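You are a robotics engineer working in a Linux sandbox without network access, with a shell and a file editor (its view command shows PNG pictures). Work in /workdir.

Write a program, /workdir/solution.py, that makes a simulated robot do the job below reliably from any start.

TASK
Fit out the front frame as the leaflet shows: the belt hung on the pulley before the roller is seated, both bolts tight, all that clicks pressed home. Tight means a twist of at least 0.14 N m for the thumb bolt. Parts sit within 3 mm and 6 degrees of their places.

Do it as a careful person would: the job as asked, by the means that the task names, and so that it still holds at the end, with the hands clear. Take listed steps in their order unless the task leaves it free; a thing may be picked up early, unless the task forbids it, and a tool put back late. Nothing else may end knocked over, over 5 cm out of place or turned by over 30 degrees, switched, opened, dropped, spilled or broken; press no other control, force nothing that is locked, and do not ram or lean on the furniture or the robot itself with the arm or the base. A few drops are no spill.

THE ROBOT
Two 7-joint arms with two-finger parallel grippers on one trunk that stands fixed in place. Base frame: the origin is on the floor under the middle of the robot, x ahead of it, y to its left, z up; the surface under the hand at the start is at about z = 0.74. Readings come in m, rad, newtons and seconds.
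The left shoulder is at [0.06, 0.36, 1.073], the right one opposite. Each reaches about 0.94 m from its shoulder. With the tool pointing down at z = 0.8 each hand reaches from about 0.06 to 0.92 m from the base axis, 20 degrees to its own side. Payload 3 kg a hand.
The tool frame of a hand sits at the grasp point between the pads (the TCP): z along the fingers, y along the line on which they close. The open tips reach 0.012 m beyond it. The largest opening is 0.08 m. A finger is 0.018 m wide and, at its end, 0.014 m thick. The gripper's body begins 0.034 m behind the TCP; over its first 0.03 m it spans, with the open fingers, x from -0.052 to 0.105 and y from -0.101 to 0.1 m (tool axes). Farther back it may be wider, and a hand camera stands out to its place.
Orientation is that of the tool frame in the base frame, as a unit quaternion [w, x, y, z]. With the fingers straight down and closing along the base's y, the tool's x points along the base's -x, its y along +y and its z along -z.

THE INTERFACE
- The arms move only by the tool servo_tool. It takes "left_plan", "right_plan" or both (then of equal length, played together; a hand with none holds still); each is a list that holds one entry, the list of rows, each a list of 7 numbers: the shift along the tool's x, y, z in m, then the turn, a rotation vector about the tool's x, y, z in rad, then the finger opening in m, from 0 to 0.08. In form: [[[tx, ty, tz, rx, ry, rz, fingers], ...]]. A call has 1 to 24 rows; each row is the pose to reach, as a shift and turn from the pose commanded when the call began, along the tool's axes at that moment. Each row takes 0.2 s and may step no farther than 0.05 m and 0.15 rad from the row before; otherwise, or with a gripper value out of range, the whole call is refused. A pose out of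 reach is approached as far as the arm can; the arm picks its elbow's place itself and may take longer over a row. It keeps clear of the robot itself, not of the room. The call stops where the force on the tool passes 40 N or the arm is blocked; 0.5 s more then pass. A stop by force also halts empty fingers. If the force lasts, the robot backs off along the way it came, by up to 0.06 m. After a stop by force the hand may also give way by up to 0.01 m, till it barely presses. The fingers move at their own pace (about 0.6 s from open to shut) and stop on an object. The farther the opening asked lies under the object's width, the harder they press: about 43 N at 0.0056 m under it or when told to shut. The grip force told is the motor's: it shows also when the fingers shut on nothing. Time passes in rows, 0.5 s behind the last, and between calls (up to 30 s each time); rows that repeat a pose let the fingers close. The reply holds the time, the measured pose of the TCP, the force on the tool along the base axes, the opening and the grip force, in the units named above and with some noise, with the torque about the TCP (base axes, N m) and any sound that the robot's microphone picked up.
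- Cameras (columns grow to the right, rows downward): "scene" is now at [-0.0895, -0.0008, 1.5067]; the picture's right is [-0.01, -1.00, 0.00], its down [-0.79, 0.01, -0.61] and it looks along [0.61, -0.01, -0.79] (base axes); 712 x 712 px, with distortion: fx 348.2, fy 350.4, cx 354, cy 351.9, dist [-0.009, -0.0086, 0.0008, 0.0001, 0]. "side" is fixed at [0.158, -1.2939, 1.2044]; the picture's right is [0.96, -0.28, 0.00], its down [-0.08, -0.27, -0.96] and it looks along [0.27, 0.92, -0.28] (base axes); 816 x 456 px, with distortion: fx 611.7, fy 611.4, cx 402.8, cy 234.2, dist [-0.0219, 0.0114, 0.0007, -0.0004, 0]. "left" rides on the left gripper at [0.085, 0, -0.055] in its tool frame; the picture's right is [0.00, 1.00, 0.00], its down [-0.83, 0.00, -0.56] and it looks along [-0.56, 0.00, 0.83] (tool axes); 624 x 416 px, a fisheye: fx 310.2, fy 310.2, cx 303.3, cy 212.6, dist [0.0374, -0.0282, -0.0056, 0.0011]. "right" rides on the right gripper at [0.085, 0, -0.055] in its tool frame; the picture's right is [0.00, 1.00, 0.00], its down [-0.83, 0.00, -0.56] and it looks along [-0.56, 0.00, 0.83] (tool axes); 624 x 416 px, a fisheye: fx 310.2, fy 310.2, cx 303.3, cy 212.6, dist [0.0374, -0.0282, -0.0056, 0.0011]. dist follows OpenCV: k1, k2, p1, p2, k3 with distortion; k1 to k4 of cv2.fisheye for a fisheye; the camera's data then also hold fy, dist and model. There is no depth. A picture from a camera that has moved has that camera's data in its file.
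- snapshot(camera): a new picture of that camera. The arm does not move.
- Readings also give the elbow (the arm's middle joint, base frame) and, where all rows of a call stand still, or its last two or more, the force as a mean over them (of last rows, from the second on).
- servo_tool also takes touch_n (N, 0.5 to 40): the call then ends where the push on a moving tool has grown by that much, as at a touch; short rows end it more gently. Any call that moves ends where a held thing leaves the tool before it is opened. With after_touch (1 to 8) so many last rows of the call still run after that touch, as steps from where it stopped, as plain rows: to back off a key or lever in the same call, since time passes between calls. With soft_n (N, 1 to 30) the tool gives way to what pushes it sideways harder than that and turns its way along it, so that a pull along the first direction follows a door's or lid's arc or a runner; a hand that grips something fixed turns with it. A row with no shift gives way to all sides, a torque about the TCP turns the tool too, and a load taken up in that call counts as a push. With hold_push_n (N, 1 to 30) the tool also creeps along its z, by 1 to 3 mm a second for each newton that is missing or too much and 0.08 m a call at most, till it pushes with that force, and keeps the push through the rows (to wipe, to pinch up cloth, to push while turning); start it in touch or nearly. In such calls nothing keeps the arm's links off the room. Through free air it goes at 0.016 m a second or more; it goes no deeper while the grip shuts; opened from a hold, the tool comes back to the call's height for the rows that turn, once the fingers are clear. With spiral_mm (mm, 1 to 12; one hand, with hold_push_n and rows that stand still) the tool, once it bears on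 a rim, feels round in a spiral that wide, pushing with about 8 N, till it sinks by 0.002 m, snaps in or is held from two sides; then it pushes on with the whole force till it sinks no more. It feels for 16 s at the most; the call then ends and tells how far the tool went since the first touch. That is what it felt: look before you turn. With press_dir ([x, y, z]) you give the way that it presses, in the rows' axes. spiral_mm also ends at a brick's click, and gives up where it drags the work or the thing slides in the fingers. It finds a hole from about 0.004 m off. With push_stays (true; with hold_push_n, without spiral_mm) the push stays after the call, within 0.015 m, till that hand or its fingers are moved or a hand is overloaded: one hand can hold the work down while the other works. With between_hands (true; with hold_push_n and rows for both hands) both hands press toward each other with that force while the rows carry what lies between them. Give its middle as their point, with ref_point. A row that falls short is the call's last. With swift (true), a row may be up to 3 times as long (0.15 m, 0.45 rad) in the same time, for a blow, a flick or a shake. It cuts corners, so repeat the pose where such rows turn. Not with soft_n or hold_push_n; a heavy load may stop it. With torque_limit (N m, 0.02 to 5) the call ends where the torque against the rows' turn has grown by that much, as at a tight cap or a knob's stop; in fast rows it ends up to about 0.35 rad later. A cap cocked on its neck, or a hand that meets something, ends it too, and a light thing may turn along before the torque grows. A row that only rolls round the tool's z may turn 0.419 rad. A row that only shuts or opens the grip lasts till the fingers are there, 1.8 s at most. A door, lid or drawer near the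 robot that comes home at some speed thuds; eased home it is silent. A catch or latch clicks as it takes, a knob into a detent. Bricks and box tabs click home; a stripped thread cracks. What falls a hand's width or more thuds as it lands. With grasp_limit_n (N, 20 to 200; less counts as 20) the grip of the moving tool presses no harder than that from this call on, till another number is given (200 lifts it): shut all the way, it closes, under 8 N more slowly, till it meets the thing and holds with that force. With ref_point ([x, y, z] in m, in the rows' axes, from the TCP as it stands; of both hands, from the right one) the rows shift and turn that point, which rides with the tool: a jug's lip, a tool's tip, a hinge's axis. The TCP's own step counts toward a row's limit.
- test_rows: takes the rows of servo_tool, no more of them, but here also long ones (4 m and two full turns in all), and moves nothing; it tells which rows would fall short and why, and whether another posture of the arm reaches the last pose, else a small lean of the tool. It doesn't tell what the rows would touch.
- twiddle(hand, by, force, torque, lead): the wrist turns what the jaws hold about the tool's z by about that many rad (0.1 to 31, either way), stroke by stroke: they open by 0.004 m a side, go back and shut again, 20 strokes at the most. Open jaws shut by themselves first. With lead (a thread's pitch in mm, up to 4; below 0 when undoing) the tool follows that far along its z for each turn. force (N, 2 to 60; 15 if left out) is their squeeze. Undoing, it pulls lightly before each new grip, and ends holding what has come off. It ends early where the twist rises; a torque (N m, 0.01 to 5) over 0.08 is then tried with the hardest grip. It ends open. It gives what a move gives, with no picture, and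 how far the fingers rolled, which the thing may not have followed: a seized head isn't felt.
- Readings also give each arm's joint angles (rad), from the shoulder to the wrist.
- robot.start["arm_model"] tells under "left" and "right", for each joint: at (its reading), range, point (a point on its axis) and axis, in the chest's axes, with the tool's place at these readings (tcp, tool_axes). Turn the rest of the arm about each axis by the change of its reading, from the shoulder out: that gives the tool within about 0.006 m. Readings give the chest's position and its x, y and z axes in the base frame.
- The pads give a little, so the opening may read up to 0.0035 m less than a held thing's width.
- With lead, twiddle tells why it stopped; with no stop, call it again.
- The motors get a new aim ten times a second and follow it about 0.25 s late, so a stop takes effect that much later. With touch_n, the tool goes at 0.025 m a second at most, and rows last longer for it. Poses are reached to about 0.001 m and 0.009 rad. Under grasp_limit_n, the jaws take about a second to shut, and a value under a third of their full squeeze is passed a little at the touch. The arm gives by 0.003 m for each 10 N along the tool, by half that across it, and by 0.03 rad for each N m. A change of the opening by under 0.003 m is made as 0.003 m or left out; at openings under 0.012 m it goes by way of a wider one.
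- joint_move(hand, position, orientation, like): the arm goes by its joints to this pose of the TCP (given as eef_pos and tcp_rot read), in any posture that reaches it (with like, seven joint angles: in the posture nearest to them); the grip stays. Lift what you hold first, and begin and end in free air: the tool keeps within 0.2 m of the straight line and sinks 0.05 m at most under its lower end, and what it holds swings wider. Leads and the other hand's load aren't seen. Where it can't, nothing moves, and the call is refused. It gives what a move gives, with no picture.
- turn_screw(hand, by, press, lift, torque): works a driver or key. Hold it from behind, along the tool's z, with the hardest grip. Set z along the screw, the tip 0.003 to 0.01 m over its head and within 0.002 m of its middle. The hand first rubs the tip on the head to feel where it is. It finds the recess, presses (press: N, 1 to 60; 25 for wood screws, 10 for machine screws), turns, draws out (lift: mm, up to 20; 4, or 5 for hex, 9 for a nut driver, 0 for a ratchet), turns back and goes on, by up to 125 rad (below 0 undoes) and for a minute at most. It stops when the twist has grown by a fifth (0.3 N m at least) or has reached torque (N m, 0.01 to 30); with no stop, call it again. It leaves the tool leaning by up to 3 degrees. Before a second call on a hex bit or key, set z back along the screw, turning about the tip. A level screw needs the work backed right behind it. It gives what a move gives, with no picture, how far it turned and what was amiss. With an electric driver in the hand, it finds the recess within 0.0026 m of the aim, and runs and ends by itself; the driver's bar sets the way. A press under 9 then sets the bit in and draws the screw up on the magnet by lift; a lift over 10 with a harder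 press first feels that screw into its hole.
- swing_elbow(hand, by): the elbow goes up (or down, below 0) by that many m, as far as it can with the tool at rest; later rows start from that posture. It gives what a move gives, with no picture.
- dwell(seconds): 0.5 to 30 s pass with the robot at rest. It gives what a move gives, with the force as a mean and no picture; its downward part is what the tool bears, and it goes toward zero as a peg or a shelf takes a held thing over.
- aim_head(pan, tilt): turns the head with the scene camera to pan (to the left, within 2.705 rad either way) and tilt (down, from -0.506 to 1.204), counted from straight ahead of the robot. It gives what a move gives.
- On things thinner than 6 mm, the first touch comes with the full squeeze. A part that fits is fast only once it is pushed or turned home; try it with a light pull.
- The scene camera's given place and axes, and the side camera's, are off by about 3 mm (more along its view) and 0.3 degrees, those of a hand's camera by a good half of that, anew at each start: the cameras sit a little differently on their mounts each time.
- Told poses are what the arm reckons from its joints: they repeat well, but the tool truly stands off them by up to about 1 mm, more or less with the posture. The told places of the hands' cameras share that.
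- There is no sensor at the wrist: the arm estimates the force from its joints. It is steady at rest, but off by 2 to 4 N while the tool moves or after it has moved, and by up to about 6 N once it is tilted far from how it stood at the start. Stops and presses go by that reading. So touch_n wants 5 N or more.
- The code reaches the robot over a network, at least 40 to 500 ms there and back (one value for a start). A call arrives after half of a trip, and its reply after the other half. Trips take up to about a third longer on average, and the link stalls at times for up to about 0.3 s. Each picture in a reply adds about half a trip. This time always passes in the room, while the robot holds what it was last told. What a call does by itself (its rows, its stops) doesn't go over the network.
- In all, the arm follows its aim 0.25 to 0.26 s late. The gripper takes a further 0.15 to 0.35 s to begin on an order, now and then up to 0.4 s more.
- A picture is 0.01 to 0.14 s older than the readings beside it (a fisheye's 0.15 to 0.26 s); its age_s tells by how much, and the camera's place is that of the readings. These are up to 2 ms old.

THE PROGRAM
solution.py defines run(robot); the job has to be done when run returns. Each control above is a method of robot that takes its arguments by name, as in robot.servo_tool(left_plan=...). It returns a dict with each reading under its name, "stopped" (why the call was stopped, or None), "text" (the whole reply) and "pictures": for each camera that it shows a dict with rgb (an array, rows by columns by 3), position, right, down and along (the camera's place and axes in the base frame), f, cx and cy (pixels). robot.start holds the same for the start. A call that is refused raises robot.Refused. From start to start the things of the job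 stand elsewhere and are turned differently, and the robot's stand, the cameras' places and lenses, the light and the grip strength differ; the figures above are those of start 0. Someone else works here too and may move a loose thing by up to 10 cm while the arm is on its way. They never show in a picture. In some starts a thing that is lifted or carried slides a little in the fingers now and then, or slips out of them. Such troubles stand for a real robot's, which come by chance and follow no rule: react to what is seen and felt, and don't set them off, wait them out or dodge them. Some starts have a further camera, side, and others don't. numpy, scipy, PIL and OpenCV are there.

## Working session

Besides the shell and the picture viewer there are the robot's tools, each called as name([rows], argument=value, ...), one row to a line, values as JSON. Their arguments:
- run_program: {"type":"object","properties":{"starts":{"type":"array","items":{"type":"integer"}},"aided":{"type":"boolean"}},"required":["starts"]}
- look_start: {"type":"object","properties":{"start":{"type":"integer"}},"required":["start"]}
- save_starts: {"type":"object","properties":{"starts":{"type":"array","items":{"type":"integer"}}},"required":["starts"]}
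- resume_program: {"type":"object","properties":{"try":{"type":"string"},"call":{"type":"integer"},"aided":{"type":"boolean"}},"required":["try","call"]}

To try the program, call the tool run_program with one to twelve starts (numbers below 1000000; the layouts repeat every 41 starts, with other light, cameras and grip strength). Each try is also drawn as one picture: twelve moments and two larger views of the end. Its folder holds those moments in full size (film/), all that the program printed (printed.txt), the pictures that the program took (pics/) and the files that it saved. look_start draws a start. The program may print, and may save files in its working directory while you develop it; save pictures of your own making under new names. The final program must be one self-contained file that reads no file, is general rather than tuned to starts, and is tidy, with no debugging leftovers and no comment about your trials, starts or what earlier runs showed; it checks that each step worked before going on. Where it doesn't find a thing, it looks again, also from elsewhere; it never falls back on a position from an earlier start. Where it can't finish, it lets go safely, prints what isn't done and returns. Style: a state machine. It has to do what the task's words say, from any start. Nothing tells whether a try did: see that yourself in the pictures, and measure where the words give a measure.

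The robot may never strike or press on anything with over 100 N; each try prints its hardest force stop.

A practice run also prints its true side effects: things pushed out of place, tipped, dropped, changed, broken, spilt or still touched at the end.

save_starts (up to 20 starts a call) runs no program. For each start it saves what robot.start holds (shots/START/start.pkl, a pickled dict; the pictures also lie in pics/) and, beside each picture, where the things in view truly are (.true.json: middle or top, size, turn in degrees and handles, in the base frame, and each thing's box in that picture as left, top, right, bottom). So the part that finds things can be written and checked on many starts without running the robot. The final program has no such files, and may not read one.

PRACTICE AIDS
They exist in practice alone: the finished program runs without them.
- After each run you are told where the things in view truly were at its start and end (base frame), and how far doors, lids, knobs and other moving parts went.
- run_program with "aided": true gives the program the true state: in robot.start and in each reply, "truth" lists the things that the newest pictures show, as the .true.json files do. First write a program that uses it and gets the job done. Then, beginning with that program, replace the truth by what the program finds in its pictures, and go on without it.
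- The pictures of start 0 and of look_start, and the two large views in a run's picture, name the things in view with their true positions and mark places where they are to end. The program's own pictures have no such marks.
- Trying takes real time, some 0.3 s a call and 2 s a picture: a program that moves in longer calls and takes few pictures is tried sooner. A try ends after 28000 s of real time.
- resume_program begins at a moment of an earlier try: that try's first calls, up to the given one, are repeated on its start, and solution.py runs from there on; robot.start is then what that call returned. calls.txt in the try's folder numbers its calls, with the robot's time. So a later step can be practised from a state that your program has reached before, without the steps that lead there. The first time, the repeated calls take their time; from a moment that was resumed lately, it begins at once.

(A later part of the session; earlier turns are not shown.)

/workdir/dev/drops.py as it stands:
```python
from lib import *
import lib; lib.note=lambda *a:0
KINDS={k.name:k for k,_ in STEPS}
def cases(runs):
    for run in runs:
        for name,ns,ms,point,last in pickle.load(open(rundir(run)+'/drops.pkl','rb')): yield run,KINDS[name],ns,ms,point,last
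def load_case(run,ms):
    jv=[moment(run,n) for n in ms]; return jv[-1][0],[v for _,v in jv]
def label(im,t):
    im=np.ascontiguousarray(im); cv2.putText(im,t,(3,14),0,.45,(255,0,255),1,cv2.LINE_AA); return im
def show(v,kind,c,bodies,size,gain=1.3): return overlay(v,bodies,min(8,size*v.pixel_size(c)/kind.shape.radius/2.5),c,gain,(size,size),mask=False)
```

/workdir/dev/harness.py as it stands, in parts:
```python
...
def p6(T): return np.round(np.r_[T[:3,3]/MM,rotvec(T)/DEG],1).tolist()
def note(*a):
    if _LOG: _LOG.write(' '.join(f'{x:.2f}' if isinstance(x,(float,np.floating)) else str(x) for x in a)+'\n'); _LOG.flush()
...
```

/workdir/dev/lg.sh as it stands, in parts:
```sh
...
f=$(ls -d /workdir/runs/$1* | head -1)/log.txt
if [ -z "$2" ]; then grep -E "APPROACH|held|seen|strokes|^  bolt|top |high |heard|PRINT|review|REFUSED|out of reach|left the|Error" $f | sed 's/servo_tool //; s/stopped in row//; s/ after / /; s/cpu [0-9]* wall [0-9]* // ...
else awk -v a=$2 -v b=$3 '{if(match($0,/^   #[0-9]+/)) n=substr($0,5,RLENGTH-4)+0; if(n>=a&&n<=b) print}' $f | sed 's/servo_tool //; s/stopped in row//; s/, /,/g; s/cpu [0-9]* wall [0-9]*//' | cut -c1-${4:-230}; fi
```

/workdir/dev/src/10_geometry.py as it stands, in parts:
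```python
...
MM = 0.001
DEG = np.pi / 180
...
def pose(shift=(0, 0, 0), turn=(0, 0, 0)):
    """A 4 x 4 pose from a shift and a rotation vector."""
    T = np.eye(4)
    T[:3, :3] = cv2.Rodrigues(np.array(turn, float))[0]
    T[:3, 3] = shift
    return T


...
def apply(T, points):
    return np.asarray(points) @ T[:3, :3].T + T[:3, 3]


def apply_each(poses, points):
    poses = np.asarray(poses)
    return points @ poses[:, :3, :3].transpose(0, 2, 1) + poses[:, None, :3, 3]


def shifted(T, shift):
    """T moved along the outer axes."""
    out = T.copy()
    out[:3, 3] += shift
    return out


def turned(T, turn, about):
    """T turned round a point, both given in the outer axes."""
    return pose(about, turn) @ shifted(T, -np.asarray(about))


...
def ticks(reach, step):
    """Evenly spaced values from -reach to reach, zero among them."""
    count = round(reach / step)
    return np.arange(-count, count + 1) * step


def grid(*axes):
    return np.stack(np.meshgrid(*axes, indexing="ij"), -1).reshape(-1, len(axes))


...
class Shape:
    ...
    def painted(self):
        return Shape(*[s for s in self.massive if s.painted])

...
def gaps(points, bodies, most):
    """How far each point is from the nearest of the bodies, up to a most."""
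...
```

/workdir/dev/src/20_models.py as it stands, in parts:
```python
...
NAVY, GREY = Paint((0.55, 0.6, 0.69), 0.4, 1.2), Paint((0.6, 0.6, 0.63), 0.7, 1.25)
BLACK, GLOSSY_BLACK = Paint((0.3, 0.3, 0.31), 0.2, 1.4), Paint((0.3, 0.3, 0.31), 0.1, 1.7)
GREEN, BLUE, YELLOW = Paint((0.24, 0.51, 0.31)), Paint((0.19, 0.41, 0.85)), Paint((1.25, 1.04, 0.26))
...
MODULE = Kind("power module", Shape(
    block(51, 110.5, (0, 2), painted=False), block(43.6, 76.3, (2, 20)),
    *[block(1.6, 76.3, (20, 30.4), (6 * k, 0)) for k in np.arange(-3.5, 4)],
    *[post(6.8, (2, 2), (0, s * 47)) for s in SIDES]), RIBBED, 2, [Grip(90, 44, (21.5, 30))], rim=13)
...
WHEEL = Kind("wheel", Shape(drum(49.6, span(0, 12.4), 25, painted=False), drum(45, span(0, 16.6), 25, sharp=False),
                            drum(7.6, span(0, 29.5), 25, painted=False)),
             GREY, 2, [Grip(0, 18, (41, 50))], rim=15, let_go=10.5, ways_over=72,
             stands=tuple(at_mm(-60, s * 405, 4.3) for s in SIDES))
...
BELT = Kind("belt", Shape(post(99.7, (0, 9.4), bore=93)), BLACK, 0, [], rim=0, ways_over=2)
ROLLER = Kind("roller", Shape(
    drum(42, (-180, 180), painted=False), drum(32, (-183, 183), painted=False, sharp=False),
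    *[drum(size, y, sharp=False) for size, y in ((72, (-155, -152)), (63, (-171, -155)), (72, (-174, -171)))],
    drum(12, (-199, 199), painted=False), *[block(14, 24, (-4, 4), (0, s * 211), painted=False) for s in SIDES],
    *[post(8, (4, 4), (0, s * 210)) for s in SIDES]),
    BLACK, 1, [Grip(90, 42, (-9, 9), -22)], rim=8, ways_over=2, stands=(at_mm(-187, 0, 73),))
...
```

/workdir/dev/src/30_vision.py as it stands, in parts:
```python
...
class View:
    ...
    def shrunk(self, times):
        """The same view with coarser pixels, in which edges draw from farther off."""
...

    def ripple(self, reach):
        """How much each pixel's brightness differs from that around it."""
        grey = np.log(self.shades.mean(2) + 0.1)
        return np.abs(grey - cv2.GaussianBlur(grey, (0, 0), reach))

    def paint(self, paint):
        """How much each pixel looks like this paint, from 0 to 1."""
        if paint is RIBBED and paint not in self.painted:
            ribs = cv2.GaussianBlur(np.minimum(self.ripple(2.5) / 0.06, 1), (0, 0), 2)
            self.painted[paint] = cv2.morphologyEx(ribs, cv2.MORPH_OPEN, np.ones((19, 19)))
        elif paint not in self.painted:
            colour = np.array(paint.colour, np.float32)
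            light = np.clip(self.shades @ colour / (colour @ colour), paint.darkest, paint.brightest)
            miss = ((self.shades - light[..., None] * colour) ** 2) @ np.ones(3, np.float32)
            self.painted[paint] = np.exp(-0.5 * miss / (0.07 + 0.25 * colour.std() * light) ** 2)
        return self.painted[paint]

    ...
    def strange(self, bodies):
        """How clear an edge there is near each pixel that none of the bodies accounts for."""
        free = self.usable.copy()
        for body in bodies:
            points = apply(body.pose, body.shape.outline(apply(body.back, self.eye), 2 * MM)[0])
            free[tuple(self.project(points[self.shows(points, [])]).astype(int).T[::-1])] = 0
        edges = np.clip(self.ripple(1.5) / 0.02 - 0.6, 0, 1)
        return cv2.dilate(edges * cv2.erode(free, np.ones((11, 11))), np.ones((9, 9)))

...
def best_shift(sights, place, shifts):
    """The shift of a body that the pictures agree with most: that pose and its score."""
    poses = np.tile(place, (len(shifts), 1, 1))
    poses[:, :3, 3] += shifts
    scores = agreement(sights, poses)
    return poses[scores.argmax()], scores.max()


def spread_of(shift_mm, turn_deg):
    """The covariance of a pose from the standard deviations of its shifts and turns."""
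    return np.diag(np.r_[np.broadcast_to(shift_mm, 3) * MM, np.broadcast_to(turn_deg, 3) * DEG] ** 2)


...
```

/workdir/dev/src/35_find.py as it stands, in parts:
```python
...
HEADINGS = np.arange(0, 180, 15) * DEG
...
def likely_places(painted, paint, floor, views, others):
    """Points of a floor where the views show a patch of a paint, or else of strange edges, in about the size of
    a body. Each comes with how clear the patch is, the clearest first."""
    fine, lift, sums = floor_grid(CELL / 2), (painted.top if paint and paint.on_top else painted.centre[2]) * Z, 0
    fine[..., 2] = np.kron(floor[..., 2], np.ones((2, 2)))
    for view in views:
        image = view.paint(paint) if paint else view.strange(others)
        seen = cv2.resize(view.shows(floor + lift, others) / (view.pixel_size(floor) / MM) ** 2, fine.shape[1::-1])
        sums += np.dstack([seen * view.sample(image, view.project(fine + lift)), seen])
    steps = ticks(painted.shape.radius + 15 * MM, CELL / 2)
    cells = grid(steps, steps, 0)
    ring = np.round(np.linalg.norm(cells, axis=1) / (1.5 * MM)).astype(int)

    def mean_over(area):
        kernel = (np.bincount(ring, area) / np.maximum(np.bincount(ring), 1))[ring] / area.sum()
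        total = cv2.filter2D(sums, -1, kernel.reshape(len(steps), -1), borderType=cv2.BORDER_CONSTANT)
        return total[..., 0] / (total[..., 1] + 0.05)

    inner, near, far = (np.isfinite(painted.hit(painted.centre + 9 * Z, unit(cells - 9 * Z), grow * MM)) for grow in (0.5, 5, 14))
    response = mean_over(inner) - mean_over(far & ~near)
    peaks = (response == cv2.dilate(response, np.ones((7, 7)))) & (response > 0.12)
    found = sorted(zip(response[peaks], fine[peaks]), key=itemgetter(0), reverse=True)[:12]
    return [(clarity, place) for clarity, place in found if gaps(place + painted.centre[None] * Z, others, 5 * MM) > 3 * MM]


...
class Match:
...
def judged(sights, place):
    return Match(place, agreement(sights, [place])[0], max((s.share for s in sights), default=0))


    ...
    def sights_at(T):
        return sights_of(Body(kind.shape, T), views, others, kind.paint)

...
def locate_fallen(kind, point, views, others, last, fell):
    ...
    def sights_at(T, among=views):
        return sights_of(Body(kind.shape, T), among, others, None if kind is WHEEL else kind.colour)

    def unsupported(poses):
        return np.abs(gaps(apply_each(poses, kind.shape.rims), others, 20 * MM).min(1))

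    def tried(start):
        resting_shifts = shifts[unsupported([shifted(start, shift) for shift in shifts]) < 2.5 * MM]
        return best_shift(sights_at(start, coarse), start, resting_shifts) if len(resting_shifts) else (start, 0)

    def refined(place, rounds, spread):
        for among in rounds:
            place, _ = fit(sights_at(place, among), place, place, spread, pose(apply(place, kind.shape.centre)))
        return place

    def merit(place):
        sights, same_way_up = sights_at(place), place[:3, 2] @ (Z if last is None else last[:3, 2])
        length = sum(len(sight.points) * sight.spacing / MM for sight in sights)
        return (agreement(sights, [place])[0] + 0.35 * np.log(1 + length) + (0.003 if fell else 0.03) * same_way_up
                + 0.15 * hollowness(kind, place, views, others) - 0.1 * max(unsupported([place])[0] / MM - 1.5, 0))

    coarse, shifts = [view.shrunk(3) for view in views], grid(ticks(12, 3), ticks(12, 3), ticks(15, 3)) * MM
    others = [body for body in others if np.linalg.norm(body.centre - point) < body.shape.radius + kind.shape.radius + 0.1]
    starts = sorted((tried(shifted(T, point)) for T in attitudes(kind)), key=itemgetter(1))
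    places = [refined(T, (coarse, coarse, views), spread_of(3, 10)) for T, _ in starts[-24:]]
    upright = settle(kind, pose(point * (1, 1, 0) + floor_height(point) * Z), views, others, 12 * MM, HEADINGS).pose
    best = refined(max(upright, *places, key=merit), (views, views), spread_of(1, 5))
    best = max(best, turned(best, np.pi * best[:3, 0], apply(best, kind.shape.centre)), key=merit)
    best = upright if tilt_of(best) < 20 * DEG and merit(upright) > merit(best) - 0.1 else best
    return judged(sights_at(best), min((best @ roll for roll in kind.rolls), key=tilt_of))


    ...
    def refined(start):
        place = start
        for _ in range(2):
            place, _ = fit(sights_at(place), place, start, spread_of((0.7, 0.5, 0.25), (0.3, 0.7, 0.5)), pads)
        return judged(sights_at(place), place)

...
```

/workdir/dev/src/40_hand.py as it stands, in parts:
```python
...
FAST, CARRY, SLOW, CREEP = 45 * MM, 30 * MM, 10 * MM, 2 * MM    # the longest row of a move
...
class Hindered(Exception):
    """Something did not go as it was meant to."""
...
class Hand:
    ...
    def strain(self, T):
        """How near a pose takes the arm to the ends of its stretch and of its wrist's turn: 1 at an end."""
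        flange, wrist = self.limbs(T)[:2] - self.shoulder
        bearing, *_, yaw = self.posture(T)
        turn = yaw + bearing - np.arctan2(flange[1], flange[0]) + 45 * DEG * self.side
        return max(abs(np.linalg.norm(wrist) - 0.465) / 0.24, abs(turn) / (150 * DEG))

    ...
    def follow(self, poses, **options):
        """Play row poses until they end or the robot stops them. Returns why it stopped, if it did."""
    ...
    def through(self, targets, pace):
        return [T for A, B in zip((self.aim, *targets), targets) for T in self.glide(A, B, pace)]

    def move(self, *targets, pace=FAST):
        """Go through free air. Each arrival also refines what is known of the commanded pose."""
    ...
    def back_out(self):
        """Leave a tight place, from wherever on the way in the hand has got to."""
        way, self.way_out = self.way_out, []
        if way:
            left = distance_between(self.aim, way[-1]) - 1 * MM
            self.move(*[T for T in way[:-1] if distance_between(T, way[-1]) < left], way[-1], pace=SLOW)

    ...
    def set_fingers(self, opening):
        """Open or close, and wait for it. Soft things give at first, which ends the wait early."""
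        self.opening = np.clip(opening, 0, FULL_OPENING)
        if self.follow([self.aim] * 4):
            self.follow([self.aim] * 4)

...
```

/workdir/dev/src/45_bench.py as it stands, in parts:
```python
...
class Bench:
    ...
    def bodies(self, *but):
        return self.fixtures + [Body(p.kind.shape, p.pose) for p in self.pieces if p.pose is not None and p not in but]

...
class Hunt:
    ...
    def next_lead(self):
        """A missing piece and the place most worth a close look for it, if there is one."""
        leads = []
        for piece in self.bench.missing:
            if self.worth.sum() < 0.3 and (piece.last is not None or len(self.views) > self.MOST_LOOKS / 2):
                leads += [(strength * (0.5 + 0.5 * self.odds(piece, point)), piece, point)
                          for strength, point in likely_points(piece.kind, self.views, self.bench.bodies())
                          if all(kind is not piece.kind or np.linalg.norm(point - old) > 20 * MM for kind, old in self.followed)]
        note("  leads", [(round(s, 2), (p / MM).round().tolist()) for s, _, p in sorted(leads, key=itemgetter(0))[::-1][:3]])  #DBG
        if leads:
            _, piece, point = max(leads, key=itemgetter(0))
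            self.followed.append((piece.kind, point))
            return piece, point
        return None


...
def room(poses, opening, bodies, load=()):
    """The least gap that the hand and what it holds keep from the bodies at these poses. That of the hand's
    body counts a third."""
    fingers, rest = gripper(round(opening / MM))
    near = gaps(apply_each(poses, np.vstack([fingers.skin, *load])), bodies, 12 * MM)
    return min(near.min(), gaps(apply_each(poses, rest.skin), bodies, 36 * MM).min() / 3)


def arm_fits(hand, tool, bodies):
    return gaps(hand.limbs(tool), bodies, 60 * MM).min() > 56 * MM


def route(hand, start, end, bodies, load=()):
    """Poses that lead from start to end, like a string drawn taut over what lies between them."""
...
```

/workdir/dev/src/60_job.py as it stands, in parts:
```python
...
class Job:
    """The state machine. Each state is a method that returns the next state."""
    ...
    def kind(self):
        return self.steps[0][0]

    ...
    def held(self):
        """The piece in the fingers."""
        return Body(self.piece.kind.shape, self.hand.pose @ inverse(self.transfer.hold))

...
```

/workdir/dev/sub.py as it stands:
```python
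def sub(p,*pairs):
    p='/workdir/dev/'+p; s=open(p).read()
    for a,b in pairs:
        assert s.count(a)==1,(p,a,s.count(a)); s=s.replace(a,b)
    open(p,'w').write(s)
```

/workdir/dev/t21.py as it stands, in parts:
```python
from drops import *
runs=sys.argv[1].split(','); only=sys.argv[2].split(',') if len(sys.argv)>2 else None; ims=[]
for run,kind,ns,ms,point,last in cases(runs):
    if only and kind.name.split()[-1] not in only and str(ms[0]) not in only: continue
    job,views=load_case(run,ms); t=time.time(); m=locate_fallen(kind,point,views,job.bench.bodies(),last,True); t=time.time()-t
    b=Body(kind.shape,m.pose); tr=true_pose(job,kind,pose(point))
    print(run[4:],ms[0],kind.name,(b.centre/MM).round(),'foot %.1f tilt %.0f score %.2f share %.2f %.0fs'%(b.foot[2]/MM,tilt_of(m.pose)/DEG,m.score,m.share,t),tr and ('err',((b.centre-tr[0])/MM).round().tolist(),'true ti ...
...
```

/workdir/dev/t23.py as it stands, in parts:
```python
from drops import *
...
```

View /tmp/o.png

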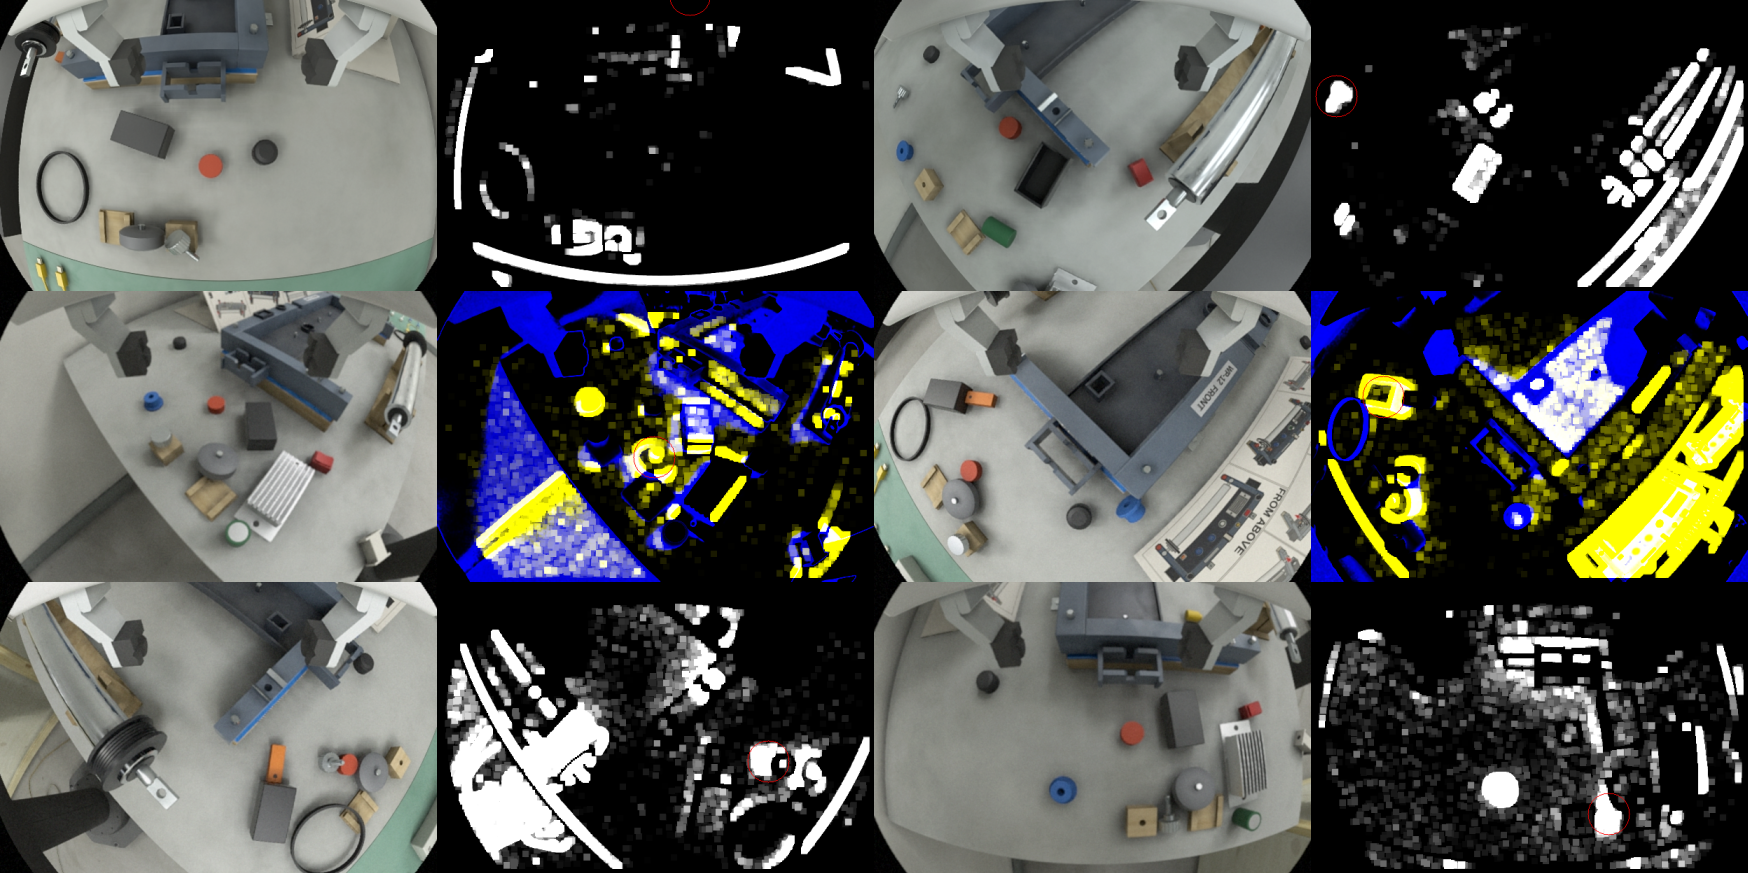

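```bash
cd /workdir/dev; export OMP_NUM_THREADS=1; python - <<'EOF'
from sub import sub
sub('src/20_models.py',('0.1, 1.7)','0.1, 1.9)'))
sub('src/30_vision.py',
('''            ribs = cv2.GaussianBlur(np.minimum(self.ripple(2.5) / 0.06, 1), (0, 0), 2)
            self.painted[paint] = cv2.morphologyEx(ribs, cv2.MORPH_OPEN, np.ones((19, 19)))
''','''            grey = np.log(self.shades.mean(2) + 0.1)
            ripple = np.minimum(np.abs(grey - cv2.GaussianBlur(grey, (0, 0), 2.5)) / 0.06, 1)
            self.painted[paint] = cv2.morphologyEx(cv2.GaussianBlur(ripple, (0, 0), 2), cv2.MORPH_OPEN, np.ones((19, 19)))
'''),
('''    def ripple(self, reach):
        """How much each pixel's brightness differs from that around it."""
        grey = np.log(self.shades.mean(2) + 0.1)
        return np.abs(grey - cv2.GaussianBlur(grey, (0, 0), reach))

''',''),
('''        edges = np.clip(self.ripple(1.5) / 0.02 - 0.6, 0, 1)
''','''        bends = np.abs(cv2.Laplacian(cv2.GaussianBlur(np.sqrt(self.rgb.mean(2) + 40), (0, 0), 1.4), -1))
        edges = np.clip(bends / (5 * np.median(bends[free > 0]) + 0.005) - 1, 0, 1)
'''))
sub('src/35_find.py',
('''    best = refined(max(upright, *places, key=merit), (views, views), spread_of(1, 5))
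''','''    best = max(upright, *places, key=merit)
    best = refined(best_shift(sights_at(best), best, grid(*3 * [ticks(6, 1)]) * MM)[0], (views, views), spread_of(1, 5))
'''),
('''    return judged(sights_at(best), min((best @ roll for roll in kind.rolls), key=tilt_of))
''','''    best = min((best @ roll for roll in kind.rolls), key=tilt_of)
    return judged(sights_at(best) if unsupported([best]) < 4 * MM else [], best)
'''))
sub('src/45_bench.py',
('''        if leads:
            _, piece, point = max(leads, key=itemgetter(0))
            self.followed.append((piece.kind, point))
            return piece, point
        return None
''','''        clarity, piece, point = max(leads, key=itemgetter(0), default=(0, None, None))
        if clarity < 0.8 / (1 + len(self.views)):
            return None
        self.followed.append((piece.kind, point))
        return piece, point
'''),('[(strength * (0.5','[(clarity * (0.5'),('for strength, point in likely','for clarity, point in likely'))
EOF
python t23.py 019_start3,019_start18 | grep -E "wheel|bolt|hood" & python t21.py 019_start3,019_start18 bolt,module,wheel,bumper | cut -c1-150; wait
cat > drop.py <<'EOF'
_carry0=Job.carry; _RNG=[None]; _DROPPED=set()
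def _carry(job):
    if _RNG[0] is None: _RNG[0]=np.random.default_rng(int(job.readings['clock']*1000))
    rng=_RNG[0]; h,piece=job.hand,job.piece; kind=piece.kind
    if id(piece) not in _DROPPED and not job.transfer.aside and (kind.name.split()[-1] in DROP if isinstance(DROP,str) else kind is not ROLLER and rng.random()<DROP):
        _DROPPED.add(id(piece)); h.back_out(); bodies=job.bench.bodies()
        rows=h.through(route(h,h.aim,job.transfer.put.way[-1],bodies,[job.transfer.load]),CARRY)
        h.follow(rows[:1+int(len(rows)*rng.random()**1.5)]); T=h.aim
        for k in range(20*(kind is not ROLLER)):
            U=T@pose(turn=np.r_[rng.uniform(-10,10),rng.uniform(-35,35),0]*DEG*(.5 if kind in(MODULE,WHEEL,BELT) else 1))
            while room([U],h.width+.012,bodies,[job.transfer.load])<8*MM or not arm_fits(h,U,bodies): U=shifted(U,.01*Z)
            if h.strain(U)<.9 and U[2,2]<-.6: h.move(U,pace=SLOW); break
        note('INJECTED DROP',kind.name,p6(job.held.pose)); h.set_fingers(h.width+.012)
        raise Hindered('dropped on purpose')
    _DROPPED.add(id(piece))
    return _carry0(job)
Job.carry=_carry
EOF
python build.py GO_ON=1 DROP=0.6 drop.py
```

```text
start3 242 wheel [-172.  397.   24.] 2 0s *0.38 [  3   7 -10] | 0.29 [-58 365  25] | 0.27 [ 23 254  15] | 0.26 [-268  350   25]
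start3 269 wheel [-171.  394.   25.] 2 0s 0.37 [ -19 -403   15] | 0.31 [ 14 -73  49] | 0.30 [ -28 -184   15] | 0.25 [  14 -142   49]
start3 294 hood [ -19. -288.   12.] 2 0s *0.37 [-19   5   2] | *0.28 [17 -4  6] | 0.27 [ -10 -403   18] | 0.22 [-260 -241   18]
start3 320 hood [-81. 263.  18.] 2 0s *0.45 [-2 15 -4] | 0.23 [-268  257   14] | 0.23 [ 53 242  18] | 0.17 [-43 230  14]
start3 378 thumb bolt [  98. -178.  104.] 3 0s 0.21 [ 179 -202   12] | 0.17 [-211 -157   12] | 0.17 [ 338 -460   12] | 0.16 [ 113 -178   82]
start3 404 thumb bolt [197. 380.  14.] 2 0s 0.23 [197 170  12] | 0.21 [-220  167   12] | 0.19 [-55 209  82] | 0.18 [-260  269   12]
start18 262 wheel [-34. 370.  18.] 2 0s 0.38 [-19 389  15] | 0.26 [-25 467  25] | 0.26 [-242  332   15] | 0.24 [ 71 254  15]
start18 291 wheel [-38. 375.  18.] 2 0s 0.28 [  -1 -367   15] | 0.26 [  35 -238   15] | 0.24 [  83 -253   15] | 0.23 [-160 -145   15]
start18 317 hood [-136. -307.   16.] 2 0s 0.38 [ -49 -190   18] | 0.27 [-266 -211   18] | *0.26 [ 5  9 -2] | 0.21 [  -4 -355   18]
start18 345 hood [-23. 289.  12.] 2 0s *0.55 [1 9 2] | 0.26 [-136 -265   18] | 0.20 [-268  224   18] | 0.20 [-112  464   18]
start18 418 thumb bolt [ -46. -319.   12.] 3 0s *0.34 [-3  6  0] | 0.26 [ -52 -208   90] | 0.21 [  -4 -352   12] | 0.18 [-205 -160   12]
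start18 445 thumb bolt [-10. 398.  14.] 2 0s *0.38 [ 0 11 -2] | 0.25 [116 365  12] | *0.23 [  3 -13  -2] | 0.19 [131 137  12]
start3 45 power module [-212.  383.   15.] foot -0.0 tilt 0 score 1.98 share 1.00 12s ('err', [-0.0, 1.0, 0.0], 'true tilt', 0)
start3 242 wheel [-174.  396.   23.] foot 0.3 tilt 43 score 1.56 share 1.00 4s ('err', [-1.0, 0.0, 1.0], 'true tilt', 48)
start3 269 wheel [-173.  396.   22.] foot 0.2 tilt 44 score 1.67 share 0.79 4s ('err', [-0.0, 0.0, 0.0], 'true tilt', 48)
start3 378 thumb bolt [  95. -172.   83.] foot 63.7 tilt 28 score 0.00 share 0.00 3s ('err', [70.0, -577.0, 60.0], 'true tilt', 0)
start3 404 thumb bolt [194. 382.  12.] foot 0.4 tilt 90 score 1.11 share 1.00 3s ('err', [0.0, 0.0, -1.0], 'true tilt', 90)
start3 430 bumper [129. 212.  14.] foot 0.1 tilt 91 score 1.36 share 1.00 7s ('err', [-1.0, 0.0, -0.0], 'true tilt', 90)
start3 466 bumper [130. 212.  14.] foot -0.3 tilt 89 score 1.27 share 0.51 8s ('err', [-0.0, 0.0, -0.0], 'true tilt', 90)
start18 62 power module [-114.  346.   15.] foot -0.2 tilt 0 score 1.81 share 1.00 13s ('err', [1.0, -1.0, -0.0], 'true tilt', 0)
start18 262 wheel [-37. 372.  15.] foot -0.4 tilt 72 score 1.67 share 1.00 3s ('err', [0.0, -0.0, -0.0], 'true tilt', 102)
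start18 291 wheel [-37. 372.  15.] foot -0.2 tilt 72 score 1.71 share 0.82 3s ('err', [0.0, -0.0, -0.0], 'true tilt', 102)
start18 418 thumb bolt [ -48. -320.   20.] foot -0.2 tilt 179 score 1.15 share 1.00 4s ('err', [-73.0, -725.0, -3.0], 'true tilt', 0)
start18 445 thumb bolt [ -7. 398.  12.] foot 0.5 tilt 90 score 1.23 share 1.00 4s ('err', [-0.0, 0.0, -1.0], 'true tilt', 90)
start18 471 bumper [179. 213.  10.] foot 0.3 tilt 0 score 1.53 share 1.00 6s ('err', [1.0, 0.0, 0.0], 'true tilt', 0)
start18 521 bumper [ 129. -263.   10.] foot 0.2 tilt 0 score 1.49 share 1.00 7s ('err', [-0.0, -1.0, 0.0], 'true tilt', 0)
2258 lines
```

```bash
cd /workdir/dev; export OMP_NUM_THREADS=1; python - <<'EOF'
from sub import sub
sub('src/35_find.py',
('''    coarse, shifts = [view.shrunk(3) for view in views], grid(ticks(12, 3), ticks(12, 3), ticks(15, 3)) * MM
''','''    step = (3 if kind.shape.radius < 30 * MM else 4) * MM
    coarse, shifts = [view.shrunk(3) for view in views], grid(ticks(6, 1) * step, ticks(6, 1) * step, ticks(15, 3) * MM)
'''),
('''    def tried(start):
        resting_shifts = shifts[unsupported([shifted(start, shift) for shift in shifts]) < 2.5 * MM]
''','''    def tried(start):
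        resting_shifts = shifts[unsupported(start, shifts[:, None]) < 2.5 * MM]
'''),
('''    def unsupported(poses):
        return np.abs(gaps(apply_each(poses, kind.shape.rims), others, 20 * MM).min(1))
''','''    def unsupported(place, shift=0):
        return np.abs(gaps(apply(place, kind.shape.rims) + shift, others, 8 * MM).min(-1))
'''),('unsupported([place])[0]','unsupported(place)'),('unsupported([best])','unsupported(best)'),
('views, others, 12 * MM, HEADINGS)','views, others, 6 * step, HEADINGS)'),
('''    return [(clarity, place) for clarity, place in found if gaps(place + painted.centre[None] * Z, others, 5 * MM) > 3 * MM]
''','''    least = 0.3 * (painted.shape.high - painted.shape.low).min()
    return [(clarity, place) for clarity, place in found if gaps(place + painted.centre[None] * Z, others, 2 * least) > least]
'''))
EOF
python t21.py 019_start3 | cut -c1-150 > /tmp/a.txt & python t21.py 019_start18 | cut -c1-150; wait; cat /tmp/a.txt; python build.py GO_ON=1 DROP=0.6 drop.py
```

```text
start18 62 power module [-114.  346.   15.] foot -0.2 tilt 0 score 1.81 share 1.00 21s ('err', [1.0, -1.0, -0.0], 'true tilt', 0)
start18 87 capacitor [-115.  419.   18.] foot -0.3 tilt 0 score 1.62 share 1.00 4s ('err', [0.0, -0.0, -0.0], 'true tilt', 0)
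start18 115 motor pad [ 130. -231.   14.] foot 0.0 tilt 108 score 1.61 share 1.00 6s ('err', [-0.0, -1.0, 0.0], 'true tilt', 106)
start18 151 sensor [ -94. -272.    6.] foot -0.4 tilt 90 score 1.82 share 1.00 9s None
start18 179 breaker [-65. 136.   8.] foot 0.4 tilt 90 score 1.58 share 1.00 6s None
start18 206 cord grommet [-257.  325.   11.] foot -0.5 tilt 180 score 1.81 share 1.00 9s ('err', [1.0, -1.0, -0.0], 'true tilt', 180)
start18 234 switch [-133.  277.   10.] foot 0.0 tilt 0 score 1.45 share 1.00 14s None
start18 262 wheel [-37. 372.  15.] foot -0.4 tilt 72 score 1.66 share 1.00 4s ('err', [0.0, -0.0, -0.0], 'true tilt', 102)
start18 291 wheel [-37. 372.  15.] foot -0.2 tilt 72 score 1.71 share 0.82 5s ('err', [0.0, -0.0, -0.0], 'true tilt', 102)
start18 317 hood [-136. -306.   14.] foot -0.4 tilt 0 score 1.78 share 1.00 10s ('err', [0.0, 0.0, -0.0], 'true tilt', 0)
start18 345 hood [-24. 292.  14.] foot -0.1 tilt 0 score 1.69 share 1.00 11s ('err', [-0.0, -0.0, -0.0], 'true tilt', 0)
start18 371 belt [-116. -394.    9.] foot 0.3 tilt 5 score 1.80 share 1.00 4s ('err', [1.0, -0.0, 0.0], 'true tilt', 5)
start18 418 thumb bolt [ -48. -320.   20.] foot -0.2 tilt 179 score 1.15 share 1.00 3s ('err', [-73.0, -725.0, -3.0], 'true tilt', 0)
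start18 445 thumb bolt [ -7. 399.  11.] foot 0.3 tilt 83 score 0.91 share 1.00 4s ('err', [0.0, 1.0, -2.0], 'true tilt', 90)
start18 471 bumper [179. 213.  10.] foot 0.3 tilt 0 score 1.53 share 1.00 7s ('err', [1.0, 0.0, 0.0], 'true tilt', 0)
start18 495 cushion [-18. 291.  35.] foot 28.0 tilt 180 score 1.78 share 1.00 5s ('err', [-0.0, -0.0, 0.0], 'true tilt', 180)
start18 521 bumper [ 129. -263.   10.] foot 0.2 tilt 0 score 1.49 share 1.00 7s ('err', [-0.0, -1.0, 0.0], 'true tilt', 0)
start18 547 cushion [ -58. -267.    7.] foot -0.2 tilt 179 score 1.77 share 1.00 6s ('err', [0.0, 0.0, -0.0], 'true tilt', 180)
start3 45 power module [-212.  383.   15.] foot -0.0 tilt 0 score 1.98 share 1.00 21s ('err', [-0.0, 1.0, 0.0], 'true tilt', 0)
start3 72 capacitor [-91. 356.  12.] foot -0.2 tilt 89 score 1.53 share 1.00 4s ('err', [1.0, -0.0, 0.0], 'true tilt', 90)
start3 99 motor pad [  31. -100.   48.] foot 34.6 tilt 107 score 1.55 share 1.00 8s ('err', [-1.0, -0.0, 0.0], 'true tilt', 106)
start3 125 motor pad [101. 416.   9.] foot -0.4 tilt 176 score 1.63 share 1.00 4s ('err', [-0.0, -0.0, 0.0], 'true tilt', 180)
start3 156 sensor [-179. -165.    6.] foot -0.8 tilt 89 score 1.54 share 1.00 12s None
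start3 188 breaker [  -4. -122.    8.] foot 0.2 tilt 89 score 1.59 share 1.00 7s None
start3 242 wheel [-174.  396.   23.] foot 0.3 tilt 43 score 1.56 share 1.00 4s ('err', [-1.0, 0.0, 1.0], 'true tilt', 48)
start3 269 wheel [-171.  397.   19.] foot 0.7 tilt 60 score 1.52 share 0.57 4s ('err', [2.0, 1.0, -3.0], 'true tilt', 48)
start3 294 hood [ -22. -292.   14.] foot -0.5 tilt 0 score 1.78 share 1.00 11s ('err', [-0.0, 0.0, -0.0], 'true tilt', 0)
start3 320 hood [-81. 266.  14.] foot -0.2 tilt 179 score 1.46 share 1.00 12s ('err', [1.0, -0.0, 0.0], 'true tilt', 180)
start3 345 belt [-152. -362.    5.] foot -0.2 tilt 0 score 1.87 share 1.00 3s ('err', [-0.0, 0.0, 1.0], 'true tilt', 0)
start3 378 thumb bolt [  81. -200.   90.] foot 70.5 tilt 27 score 0.44 share 1.00 3s ('err', [56.0, -605.0, 67.0], 'true tilt', 0)
start3 404 thumb bolt [194. 382.  12.] foot 0.4 tilt 90 score 1.11 share 1.00 3s ('err', [0.0, 0.0, -1.0], 'true tilt', 90)
start3 430 bumper [129. 212.  14.] foot 0.1 tilt 91 score 1.36 share 1.00 7s ('err', [-1.0, 0.0, -0.0], 'true tilt', 90)
start3 466 bumper [130. 212.  14.] foot -0.3 tilt 89 score 1.27 share 0.51 8s ('err', [-0.0, 0.0, -0.0], 'true tilt', 90)
start3 496 cushion [-11. 260.   7.] foot -0.0 tilt 0 score 1.85 share 1.00 5s ('err', [-1.0, -0.0, -0.0], 'true tilt', 0)
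2260 lines
```

```bash
cd /workdir/dev; export OMP_NUM_THREADS=1; python - <<'EOF'
from sub import sub
sub('src/35_find.py',
('''    best = refined(best_shift(sights_at(best), best, grid(*3 * [ticks(6, 1)]) * MM)[0], (views, views), spread_of(1, 5))
''','''    best = max((polished(best, 9 * DEG * axis) for axis in (0 * Z, X, -X, Y, -Y, Z, -Z)), key=merit)
'''),
('''    def merit(place):''','''    def polished(place, turn):
        start = turned(place, turn, apply(place, kind.shape.centre))
        start, _ = best_shift(sights_at(start), start, grid(*3 * [ticks(6, 1.2)]) * MM)
        return refined(start, (views, views), spread_of(1, 5))

    def merit(place):'''))
EOF
python t21.py 019_start3,019_start18 bolt,269,hood | cut -c1-150;  python build.py GO_ON=1 DROP=0.6 drop.py
```

```text
start3 269 wheel [-173.  396.   22.] foot 0.2 tilt 44 score 1.66 share 0.78 5s ('err', [-0.0, 0.0, 0.0], 'true tilt', 48)
start3 294 hood [ -22. -292.   14.] foot -0.5 tilt 0 score 1.78 share 1.00 12s ('err', [-0.0, 0.0, -0.0], 'true tilt', 0)
start3 320 hood [-81. 266.  14.] foot -0.2 tilt 179 score 1.46 share 1.00 13s ('err', [1.0, -0.0, 0.0], 'true tilt', 180)
start3 378 thumb bolt [  81. -202.   90.] foot 71.2 tilt 28 score 0.52 share 1.00 3s ('err', [56.0, -607.0, 67.0], 'true tilt', 0)
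start3 404 thumb bolt [194. 382.  12.] foot 0.4 tilt 90 score 1.11 share 1.00 3s ('err', [0.0, 0.0, -1.0], 'true tilt', 90)
start18 317 hood [-136. -306.   14.] foot -0.4 tilt 0 score 1.78 share 1.00 11s ('err', [0.0, 0.0, -0.0], 'true tilt', 0)
start18 345 hood [-24. 292.  14.] foot -0.1 tilt 0 score 1.69 share 1.00 12s ('err', [-0.0, -0.0, -0.0], 'true tilt', 0)
start18 418 thumb bolt [ -48. -320.   20.] foot -0.2 tilt 180 score 1.16 share 1.00 4s ('err', [-73.0, -725.0, -3.0], 'true tilt', 0)
start18 445 thumb bolt [ -7. 398.  12.] foot 0.5 tilt 90 score 1.20 share 1.00 5s ('err', [-0.0, 0.0, -1.0], 'true tilt', 90)
2265 lines
```

run_program(starts=[18,5], aided=true)

```text
start 18: the program did not end by itself; ended at 5652 s after 2138 calls; force stops 0; side effects: ff capacitor on the floor; picture: runs/020_start18/film.png
truly, at the start (base frame, m): drive roller middle [0.513, -0.015, 0.813], turned -90.0 degrees; ribbed belt middle [0.532, -0.412, 0.744], turned -90.0 degrees; frame wheel middle [0.64, 0.39, 0.769], turned -90.0 degrees; motor pad middle [0.901, 0.394, 0.749], turned -86.0 degrees; frame wheel middle [0.64, -0.42, 0.769], turned -90.0 degrees; motor pad middle [0.856, -0.36, 0.749], turned -57.0 degrees; finned power module middle [0.506, 0.372, 0.755], turned -92.0 degrees; capacitor middle [0.57, 0.409, 0.758], turned -90.0 degrees; cord grommet middle [0.488, 0.185, 0.751], turned 23.0 degrees; wheel hood middle [0.662, 0.279, 0.754], turned -134.0 degrees; deck cushion middle [0.734, 0.292, 0.747], turned -90.0 degrees; corner bumper middle [0.914, 0.227, 0.75], turned -127.0 degrees; thumb bolt middle [0.725, 0.39, 0.763], turned -90.0 degrees; wheel hood middle [0.66, -0.31, 0.754], turned -80.0 degrees; deck cushion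 middle [0.67, -0.363, 0.747], turned -90.0 degrees; corner bumper middle [0.795, -0.292, 0.75], turned -83.0 degrees
truly, at the end (base frame, m): drive roller middle [0.513, 0.031, 0.813], turned -90.0 degrees; ribbed belt middle [0.532, -0.412, 0.744], turned -90.0 degrees; frame wheel middle [0.74, 0.226, 0.785], turned -89.0 degrees; motor pad middle [0.901, 0.394, 0.749], turned -86.0 degrees; frame wheel middle [0.552, -0.417, 0.754], turned -14.0 degrees; motor pad middle [0.647, 0.077, 0.754], turned 166.0 degrees; finned power module middle [0.742, 0.116, 0.789], turned -90.0 degrees; capacitor middle [0.673, 1.0, 0.013], turned -16.0 degrees; cord grommet middle [0.8, -0.015, 0.809], turned 90.0 degrees; wheel hood middle [0.662, 0.279, 0.754], turned -134.0 degrees; deck cushion middle [0.734, 0.292, 0.747], turned -90.0 degrees; corner bumper middle [0.914, 0.227, 0.75], turned -127.0 degrees; thumb bolt middle [0.725, 0.39, 0.763], turned -90.0 degrees; wheel hood middle [0.66, -0.31, 0.754], turned -80.0 degrees; deck cushion middle [0.67, -0.363, 0.747], turned -90.0 degrees; corner bumper middle [0.795, -0.292, 0.75], turned -83.0 degrees
[61] capacitor, carry: dropped on purpose
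[132] capacitor, examine: nowhere to look from
[149] capacitor, examine: nowhere to look from
[225] capacitor, examine: nowhere to look from
[345] capacitor, examine: nowhere to look from
[401] capacitor, examine: nowhere to look from
[437] capacitor, examine: nowhere to look from
[456] capacitor, examine: nowhere to look from
[460] capacitor, examine: nowhere to look from
[460] SKIPPED capacitor
[471] motor pad, carry: dropped on purpose
[643] motor pad, lower: stopped in row 15 (right hand): the held thing left the tool; the commanded pose is now the measured one
[864] SKIPPED motor pad
[1338] SKIPPED motor pad
[1348] sensor, carry: dropped on purpose
[1747] SKIPPED sensor
[1756] breaker, carry: dropped on purpose
[1896] wheel, carry: dropped on purpose
[2072] wheel: no way to take it

start 5: the simulator could not run this start; take another
```

```bash
cd /workdir/dev; free -m; df -h /workdir /tmp | cat; du -sh ../runs; ls ../runs/020*; tail -5 ../runs/020_start18/printed.txt; tail -4 ../runs/020_start18/log.txt | cut -c1-250; tail -3 ../runs/020_start18/calls.txt; ls ../runs/020_start18/pics | wc -l; cat /sys/fs/cgroup/memory.max /sys/fs/cgroup/memory.events 2>/dev/null
```

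```text
               total        used        free      shared  buff/cache   available
Mem:            3984         293        3770          13          89        3690
Swap:              0           0           0
Filesystem      Size  Used Avail Use% Mounted on
/dev/vda        252G  2.9G   79G   4% /
/dev/vda        252G  2.9G   79G   4% /
1.2G	../runs
../runs/020_start18:
calls.txt
film
film.png
log.txt
pics
printed.txt
solution.py

../runs/020_start5:
log.txt
pics
printed.txt
solution.py
[1348] sensor, carry: dropped on purpose
[1747] SKIPPED sensor
[1756] breaker, carry: dropped on purpose
[1896] wheel, carry: dropped on purpose
[2072] wheel: no way to take it
      TRUE frame wheel [-148.0, -402.0, 14.0] yaw -14.00 tilt 90 [0.74, 0.769]
  examined wheel [152.2, 20.2, 1.8, 14.4, -32.6, -123.5] centre [143.  28.  24.] tilt 28.91 1.44 0.18
== SEARCH wheel after #2138 try 7 cpu 1597 wall 5992
== CHOOSE wheel after #2138 try 7 cpu 1597 wall 5992
2136 5648.6 s test_rows
2137 5651.8 s servo_tool
2138 5652.1 s snapshot
988
```

```bash
cd /workdir/dev; dmesg 2>/dev/null | tail -5; cat ../runs/020_start5/printed.txt; tail -3 ../runs/020_start5/log.txt | cut -c1-200; grep -E "^==|examined|leads|INJECT|PRINT|seen|held|high|  top" ../runs/020_start18/log.txt | grep -v "== SEARCH\|== EXAMINE" | sed 's/cpu [0-9]* wall [0-9]* //; s/np.float64//g; s/, /,/g; s/\.0\b//g' | awk '/#460/{p=1} p' | cut -c1-190 | head -70
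```

```text
[73] motor pad, carry: dropped on purpose
[126] motor pad, grasp: the hand met something on its way down
[198] motor pad, grasp: the fingers closed to 21 mm
[396] SKIPPED motor pad
[841] SKIPPED motor pad
[852] sensor, carry: dropped on purpose
[942] sensor, carry: stopped in row 8 (left hand): the held thing left the tool; the commanded pose is now the measured one
[1010] breaker, carry: dropped on purpose
[1032] breaker: no way to take it
[1046] breaker: no way to take it
[1060] breaker: no way to take it
[1074] breaker: no way to take it
[1088] breaker: no way to take it
[1099] SKIPPED breaker
[1121] cord grommet, lower: the arm fell short
[1153] cord grommet, lower: it does not sink into its seat
[1191] cord grommet: not home
[1214] cord grommet, lower: it does not sink into its seat
[1245] cord grommet, lower: it does not sink into its seat
[1288] switch, carry: dropped on purpose
[1379] wheel, carry: dropped on purpose
  examined wheel [40.4, 175.6, 4.5, -6.9, 0.0, 0.1] centre [ 40. 179.  29.] tilt 6.88 0.87 0.67
== SEARCH wheel after #1396 try 3 cpu 836 wall 3587
== CHOOSE wheel after #1396 try 3 cpu 836 wall 3587
== RECOVER capacitor after #460 try 19 cpu 239 wall 983
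== CHOOSE capacitor after #460 try 20 cpu 239 wall 983
PRINT SKIPPED capacitor
== CHOOSE motor pad after #460 try 0 cpu 239 wall 983
== APPROACH motor pad after #462 try 1 | right cost 1.78 piece [156,-345.3,-0,0,0,-0] hold [-1,0,21.9,0,-20,0] open 36.00 way 2 
  seen [-0,-0.7,0.1,-0,0,-0] 1.60 1.00
== GRASP motor pad after #464 try 1 cpu 240 wall 994
== CARRY motor pad after #466 try 1 cpu 240 wall 999
INJECTED DROP motor pad [49.8,-39.7,68.7,-0.5,-6.2,29.4]
PRINT motor pad,carry: dropped on purpose
== RECOVER motor pad after #471 try 1 cpu 241 wall 1012
== CHOOSE motor pad after #472 try 2 cpu 241 wall 1013
  leads []
  leads [((0.7),[68,-28,43]),((0.64),[68,-28,49]),((0.45),[68,-28,49])]
  examined motor pad [58.8,-32.4,51.2,-16.8,104.9,12.2] centre [ 67. -30.  49.] tilt 105.89 1.55 1.00
== CHOOSE motor pad after #488 try 3 cpu 253 wall 1043
== APPROACH motor pad after #489 try 4 | right cost 29.26 piece [58.8,-32.4,51.2,-16.8,104.9,12.2] hold [-7.7,0,12.5,-0,-110,-0] open 40.63 way 2 aside
  seen [0,1.2,-0.3,1.9,0,0.6] 1.56 1.00
== GRASP motor pad after #491 try 4 cpu 262 wall 1066
== CARRY motor pad after #493 try 4 cpu 262 wall 1071
held 1.13 [0.1,0,-0.2] 1.52 [4.4,-2,0.1] 1.57 [4.9,-3.2,-4.7]
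== LOWER motor pad after #496 try 4 cpu 263 wall 1081
  high -0.10
== RELEASE motor pad after #498 try 4 cpu 263 wall 1088
  examined motor pad [-53.7,-13.3,16.1,-47.8,97.1,37.2] centre [-49.  -6.  14.] tilt 105.33 1.60 1.00
== CHOOSE motor pad after #511 try 4 cpu 274 wall 1118
== APPROACH motor pad after #513 try 5 | right cost 24.67 piece [-53.7,-13.3,16.1,-47.8,97.1,37.2] hold [-7.7,0,12.5,-0,-110,-0] open 38.11 way 2 aside
  seen [0,0.2,-0.4,-0,-0,-0] 1.62 1.00
== GRASP motor pad after #515 try 5 cpu 280 wall 1136
== CARRY motor pad after #517 try 5 cpu 280 wall 1140
held 1.03 [-0.1,-0,0.2] 1.46 [5,-3.1,0.4] 1.52 [5.1,-1.1,10.1]
== LOWER motor pad after #520 try 5 cpu 281 wall 1148
  high 1.43
== RELEASE motor pad after #522 try 5 cpu 281 wall 1152
  examined motor pad [-50.9,11,15.7,-73.7,85,60.2] centre [-50.  20.  13.] tilt 104.58 1.60 1.00
== CHOOSE motor pad after #535 try 5 cpu 292 wall 1179
== APPROACH motor pad after #537 try 6 | right cost 28.21 piece [-50.9,11,15.7,-73.7,85,60.2] hold [-7.7,0,12.5,-0,-110,-0] open 29.60 way 2 aside
  seen [-0.1,-0.4,-0.1,1.8,-0.1,0.5] 1.60 1.00
== GRASP motor pad after #539 try 6 cpu 298 wall 1197
== CARRY motor pad after #541 try 6 cpu 298 wall 1201
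held 1.60 [0.8,-0,0.3] 1.68 [2.5,-2,0.1] 1.72 [3.1,-3.1,-5.1]
== LOWER motor pad after #544 try 6 cpu 299 wall 1207
  high -1.50
== RELEASE motor pad after #546 try 6 cpu 299 wall 1212
  examined motor pad [-53.2,34.6,17.3,-49.4,101.1,47.1] centre [-49.  42.  15.] tilt 107.53 1.60 1.00
== CHOOSE motor pad after #558 try 6 cpu 309 wall 1237
== APPROACH motor pad after #559 try 7 | right cost 24.00 piece [-53.2,34.6,17.3,-49.4,101.1,47.1] hold [-7.3,0,13.1,-0,-105,-0] open 35.60 way 2 aside
  seen [0.1,0,-0.3,1.6,-0.2,0.5] 1.65 1.00
== GRASP motor pad after #561 try 7 cpu 316 wall 1253
   #563 servo_tool right rows=6 t=1363 p=[-46.3,47.7,20.2] F=[1,-1,2] w=19.3 g=29 stopped in row 5 (right hand): the held thing left the tool; the commanded pose is now the measured one
== CARRY motor pad after #564 try 7 cpu 316 wall 1259
held 1.53 [0.9,0.1,0.2] 1.55 [-0.8,2,-0.1] 1.55 [-0.8,2,-0.1]
== LOWER motor pad after #567 try 7 cpu 317 wall 1268
  high 1.55
== RELEASE motor pad after #569 try 7 cpu 317 wall 1273
  examined motor pad [-74,36.4,16.6,-131.1,24.1,94.7] centre [-82.  40.  14.] tilt 107.54 1.67 1.00
== CHOOSE motor pad after #581 try 7 cpu 327 wall 1296
== APPROACH motor pad after #582 try 8 | right cost 23.37 piece [-74,36.4,16.6,-131.1,24.1,94.7] hold [-7.7,0,12.5,-0,-110,-0] open 35.60 way 2 aside
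  seen [-0,-0,-0.2,1.1,0.1,0.4] 1.62 1.00
== GRASP motor pad after #585 try 8 cpu 331 wall 1311
   #587 servo_tool right rows=6 t=1426 p=[-86.8,41.8,20.4] F=[1,-1,0] w=19.3 g=29 stopped in row 6 (right hand): the held thing left the tool; the commanded pose is now the measured one
== CARRY motor pad after #588 try 8 cpu 331 wall 1316
held 1.46 [-0.1,-0,-0.1] 1.58 [1.1,-0.1,0.4] 1.58 [1.1,-0.1,0.4]
== LOWER motor pad after #592 try 8 cpu 332 wall 1326
  high 1.54
== RELEASE motor pad after #594 try 8 cpu 332 wall 1330
  examined motor pad [-51.4,9.9,15.9,-77.5,84.2,63.1] centre [-51.  19.  14.] tilt 105.47 1.62 1.00
== CHOOSE motor pad after #607 try 8 cpu 343 wall 1356
== APPROACH motor pad after #609 try 9 | right cost 27.01 piece [-51.4,9.9,15.9,-77.5,84.2,63.1] hold [-10.2,0,12.4,-0,-105,-0] open 35.60 way 2 aside
  seen [0,-0,-0.4,1.3,-0.1,0.4] 1.67 1.00
```

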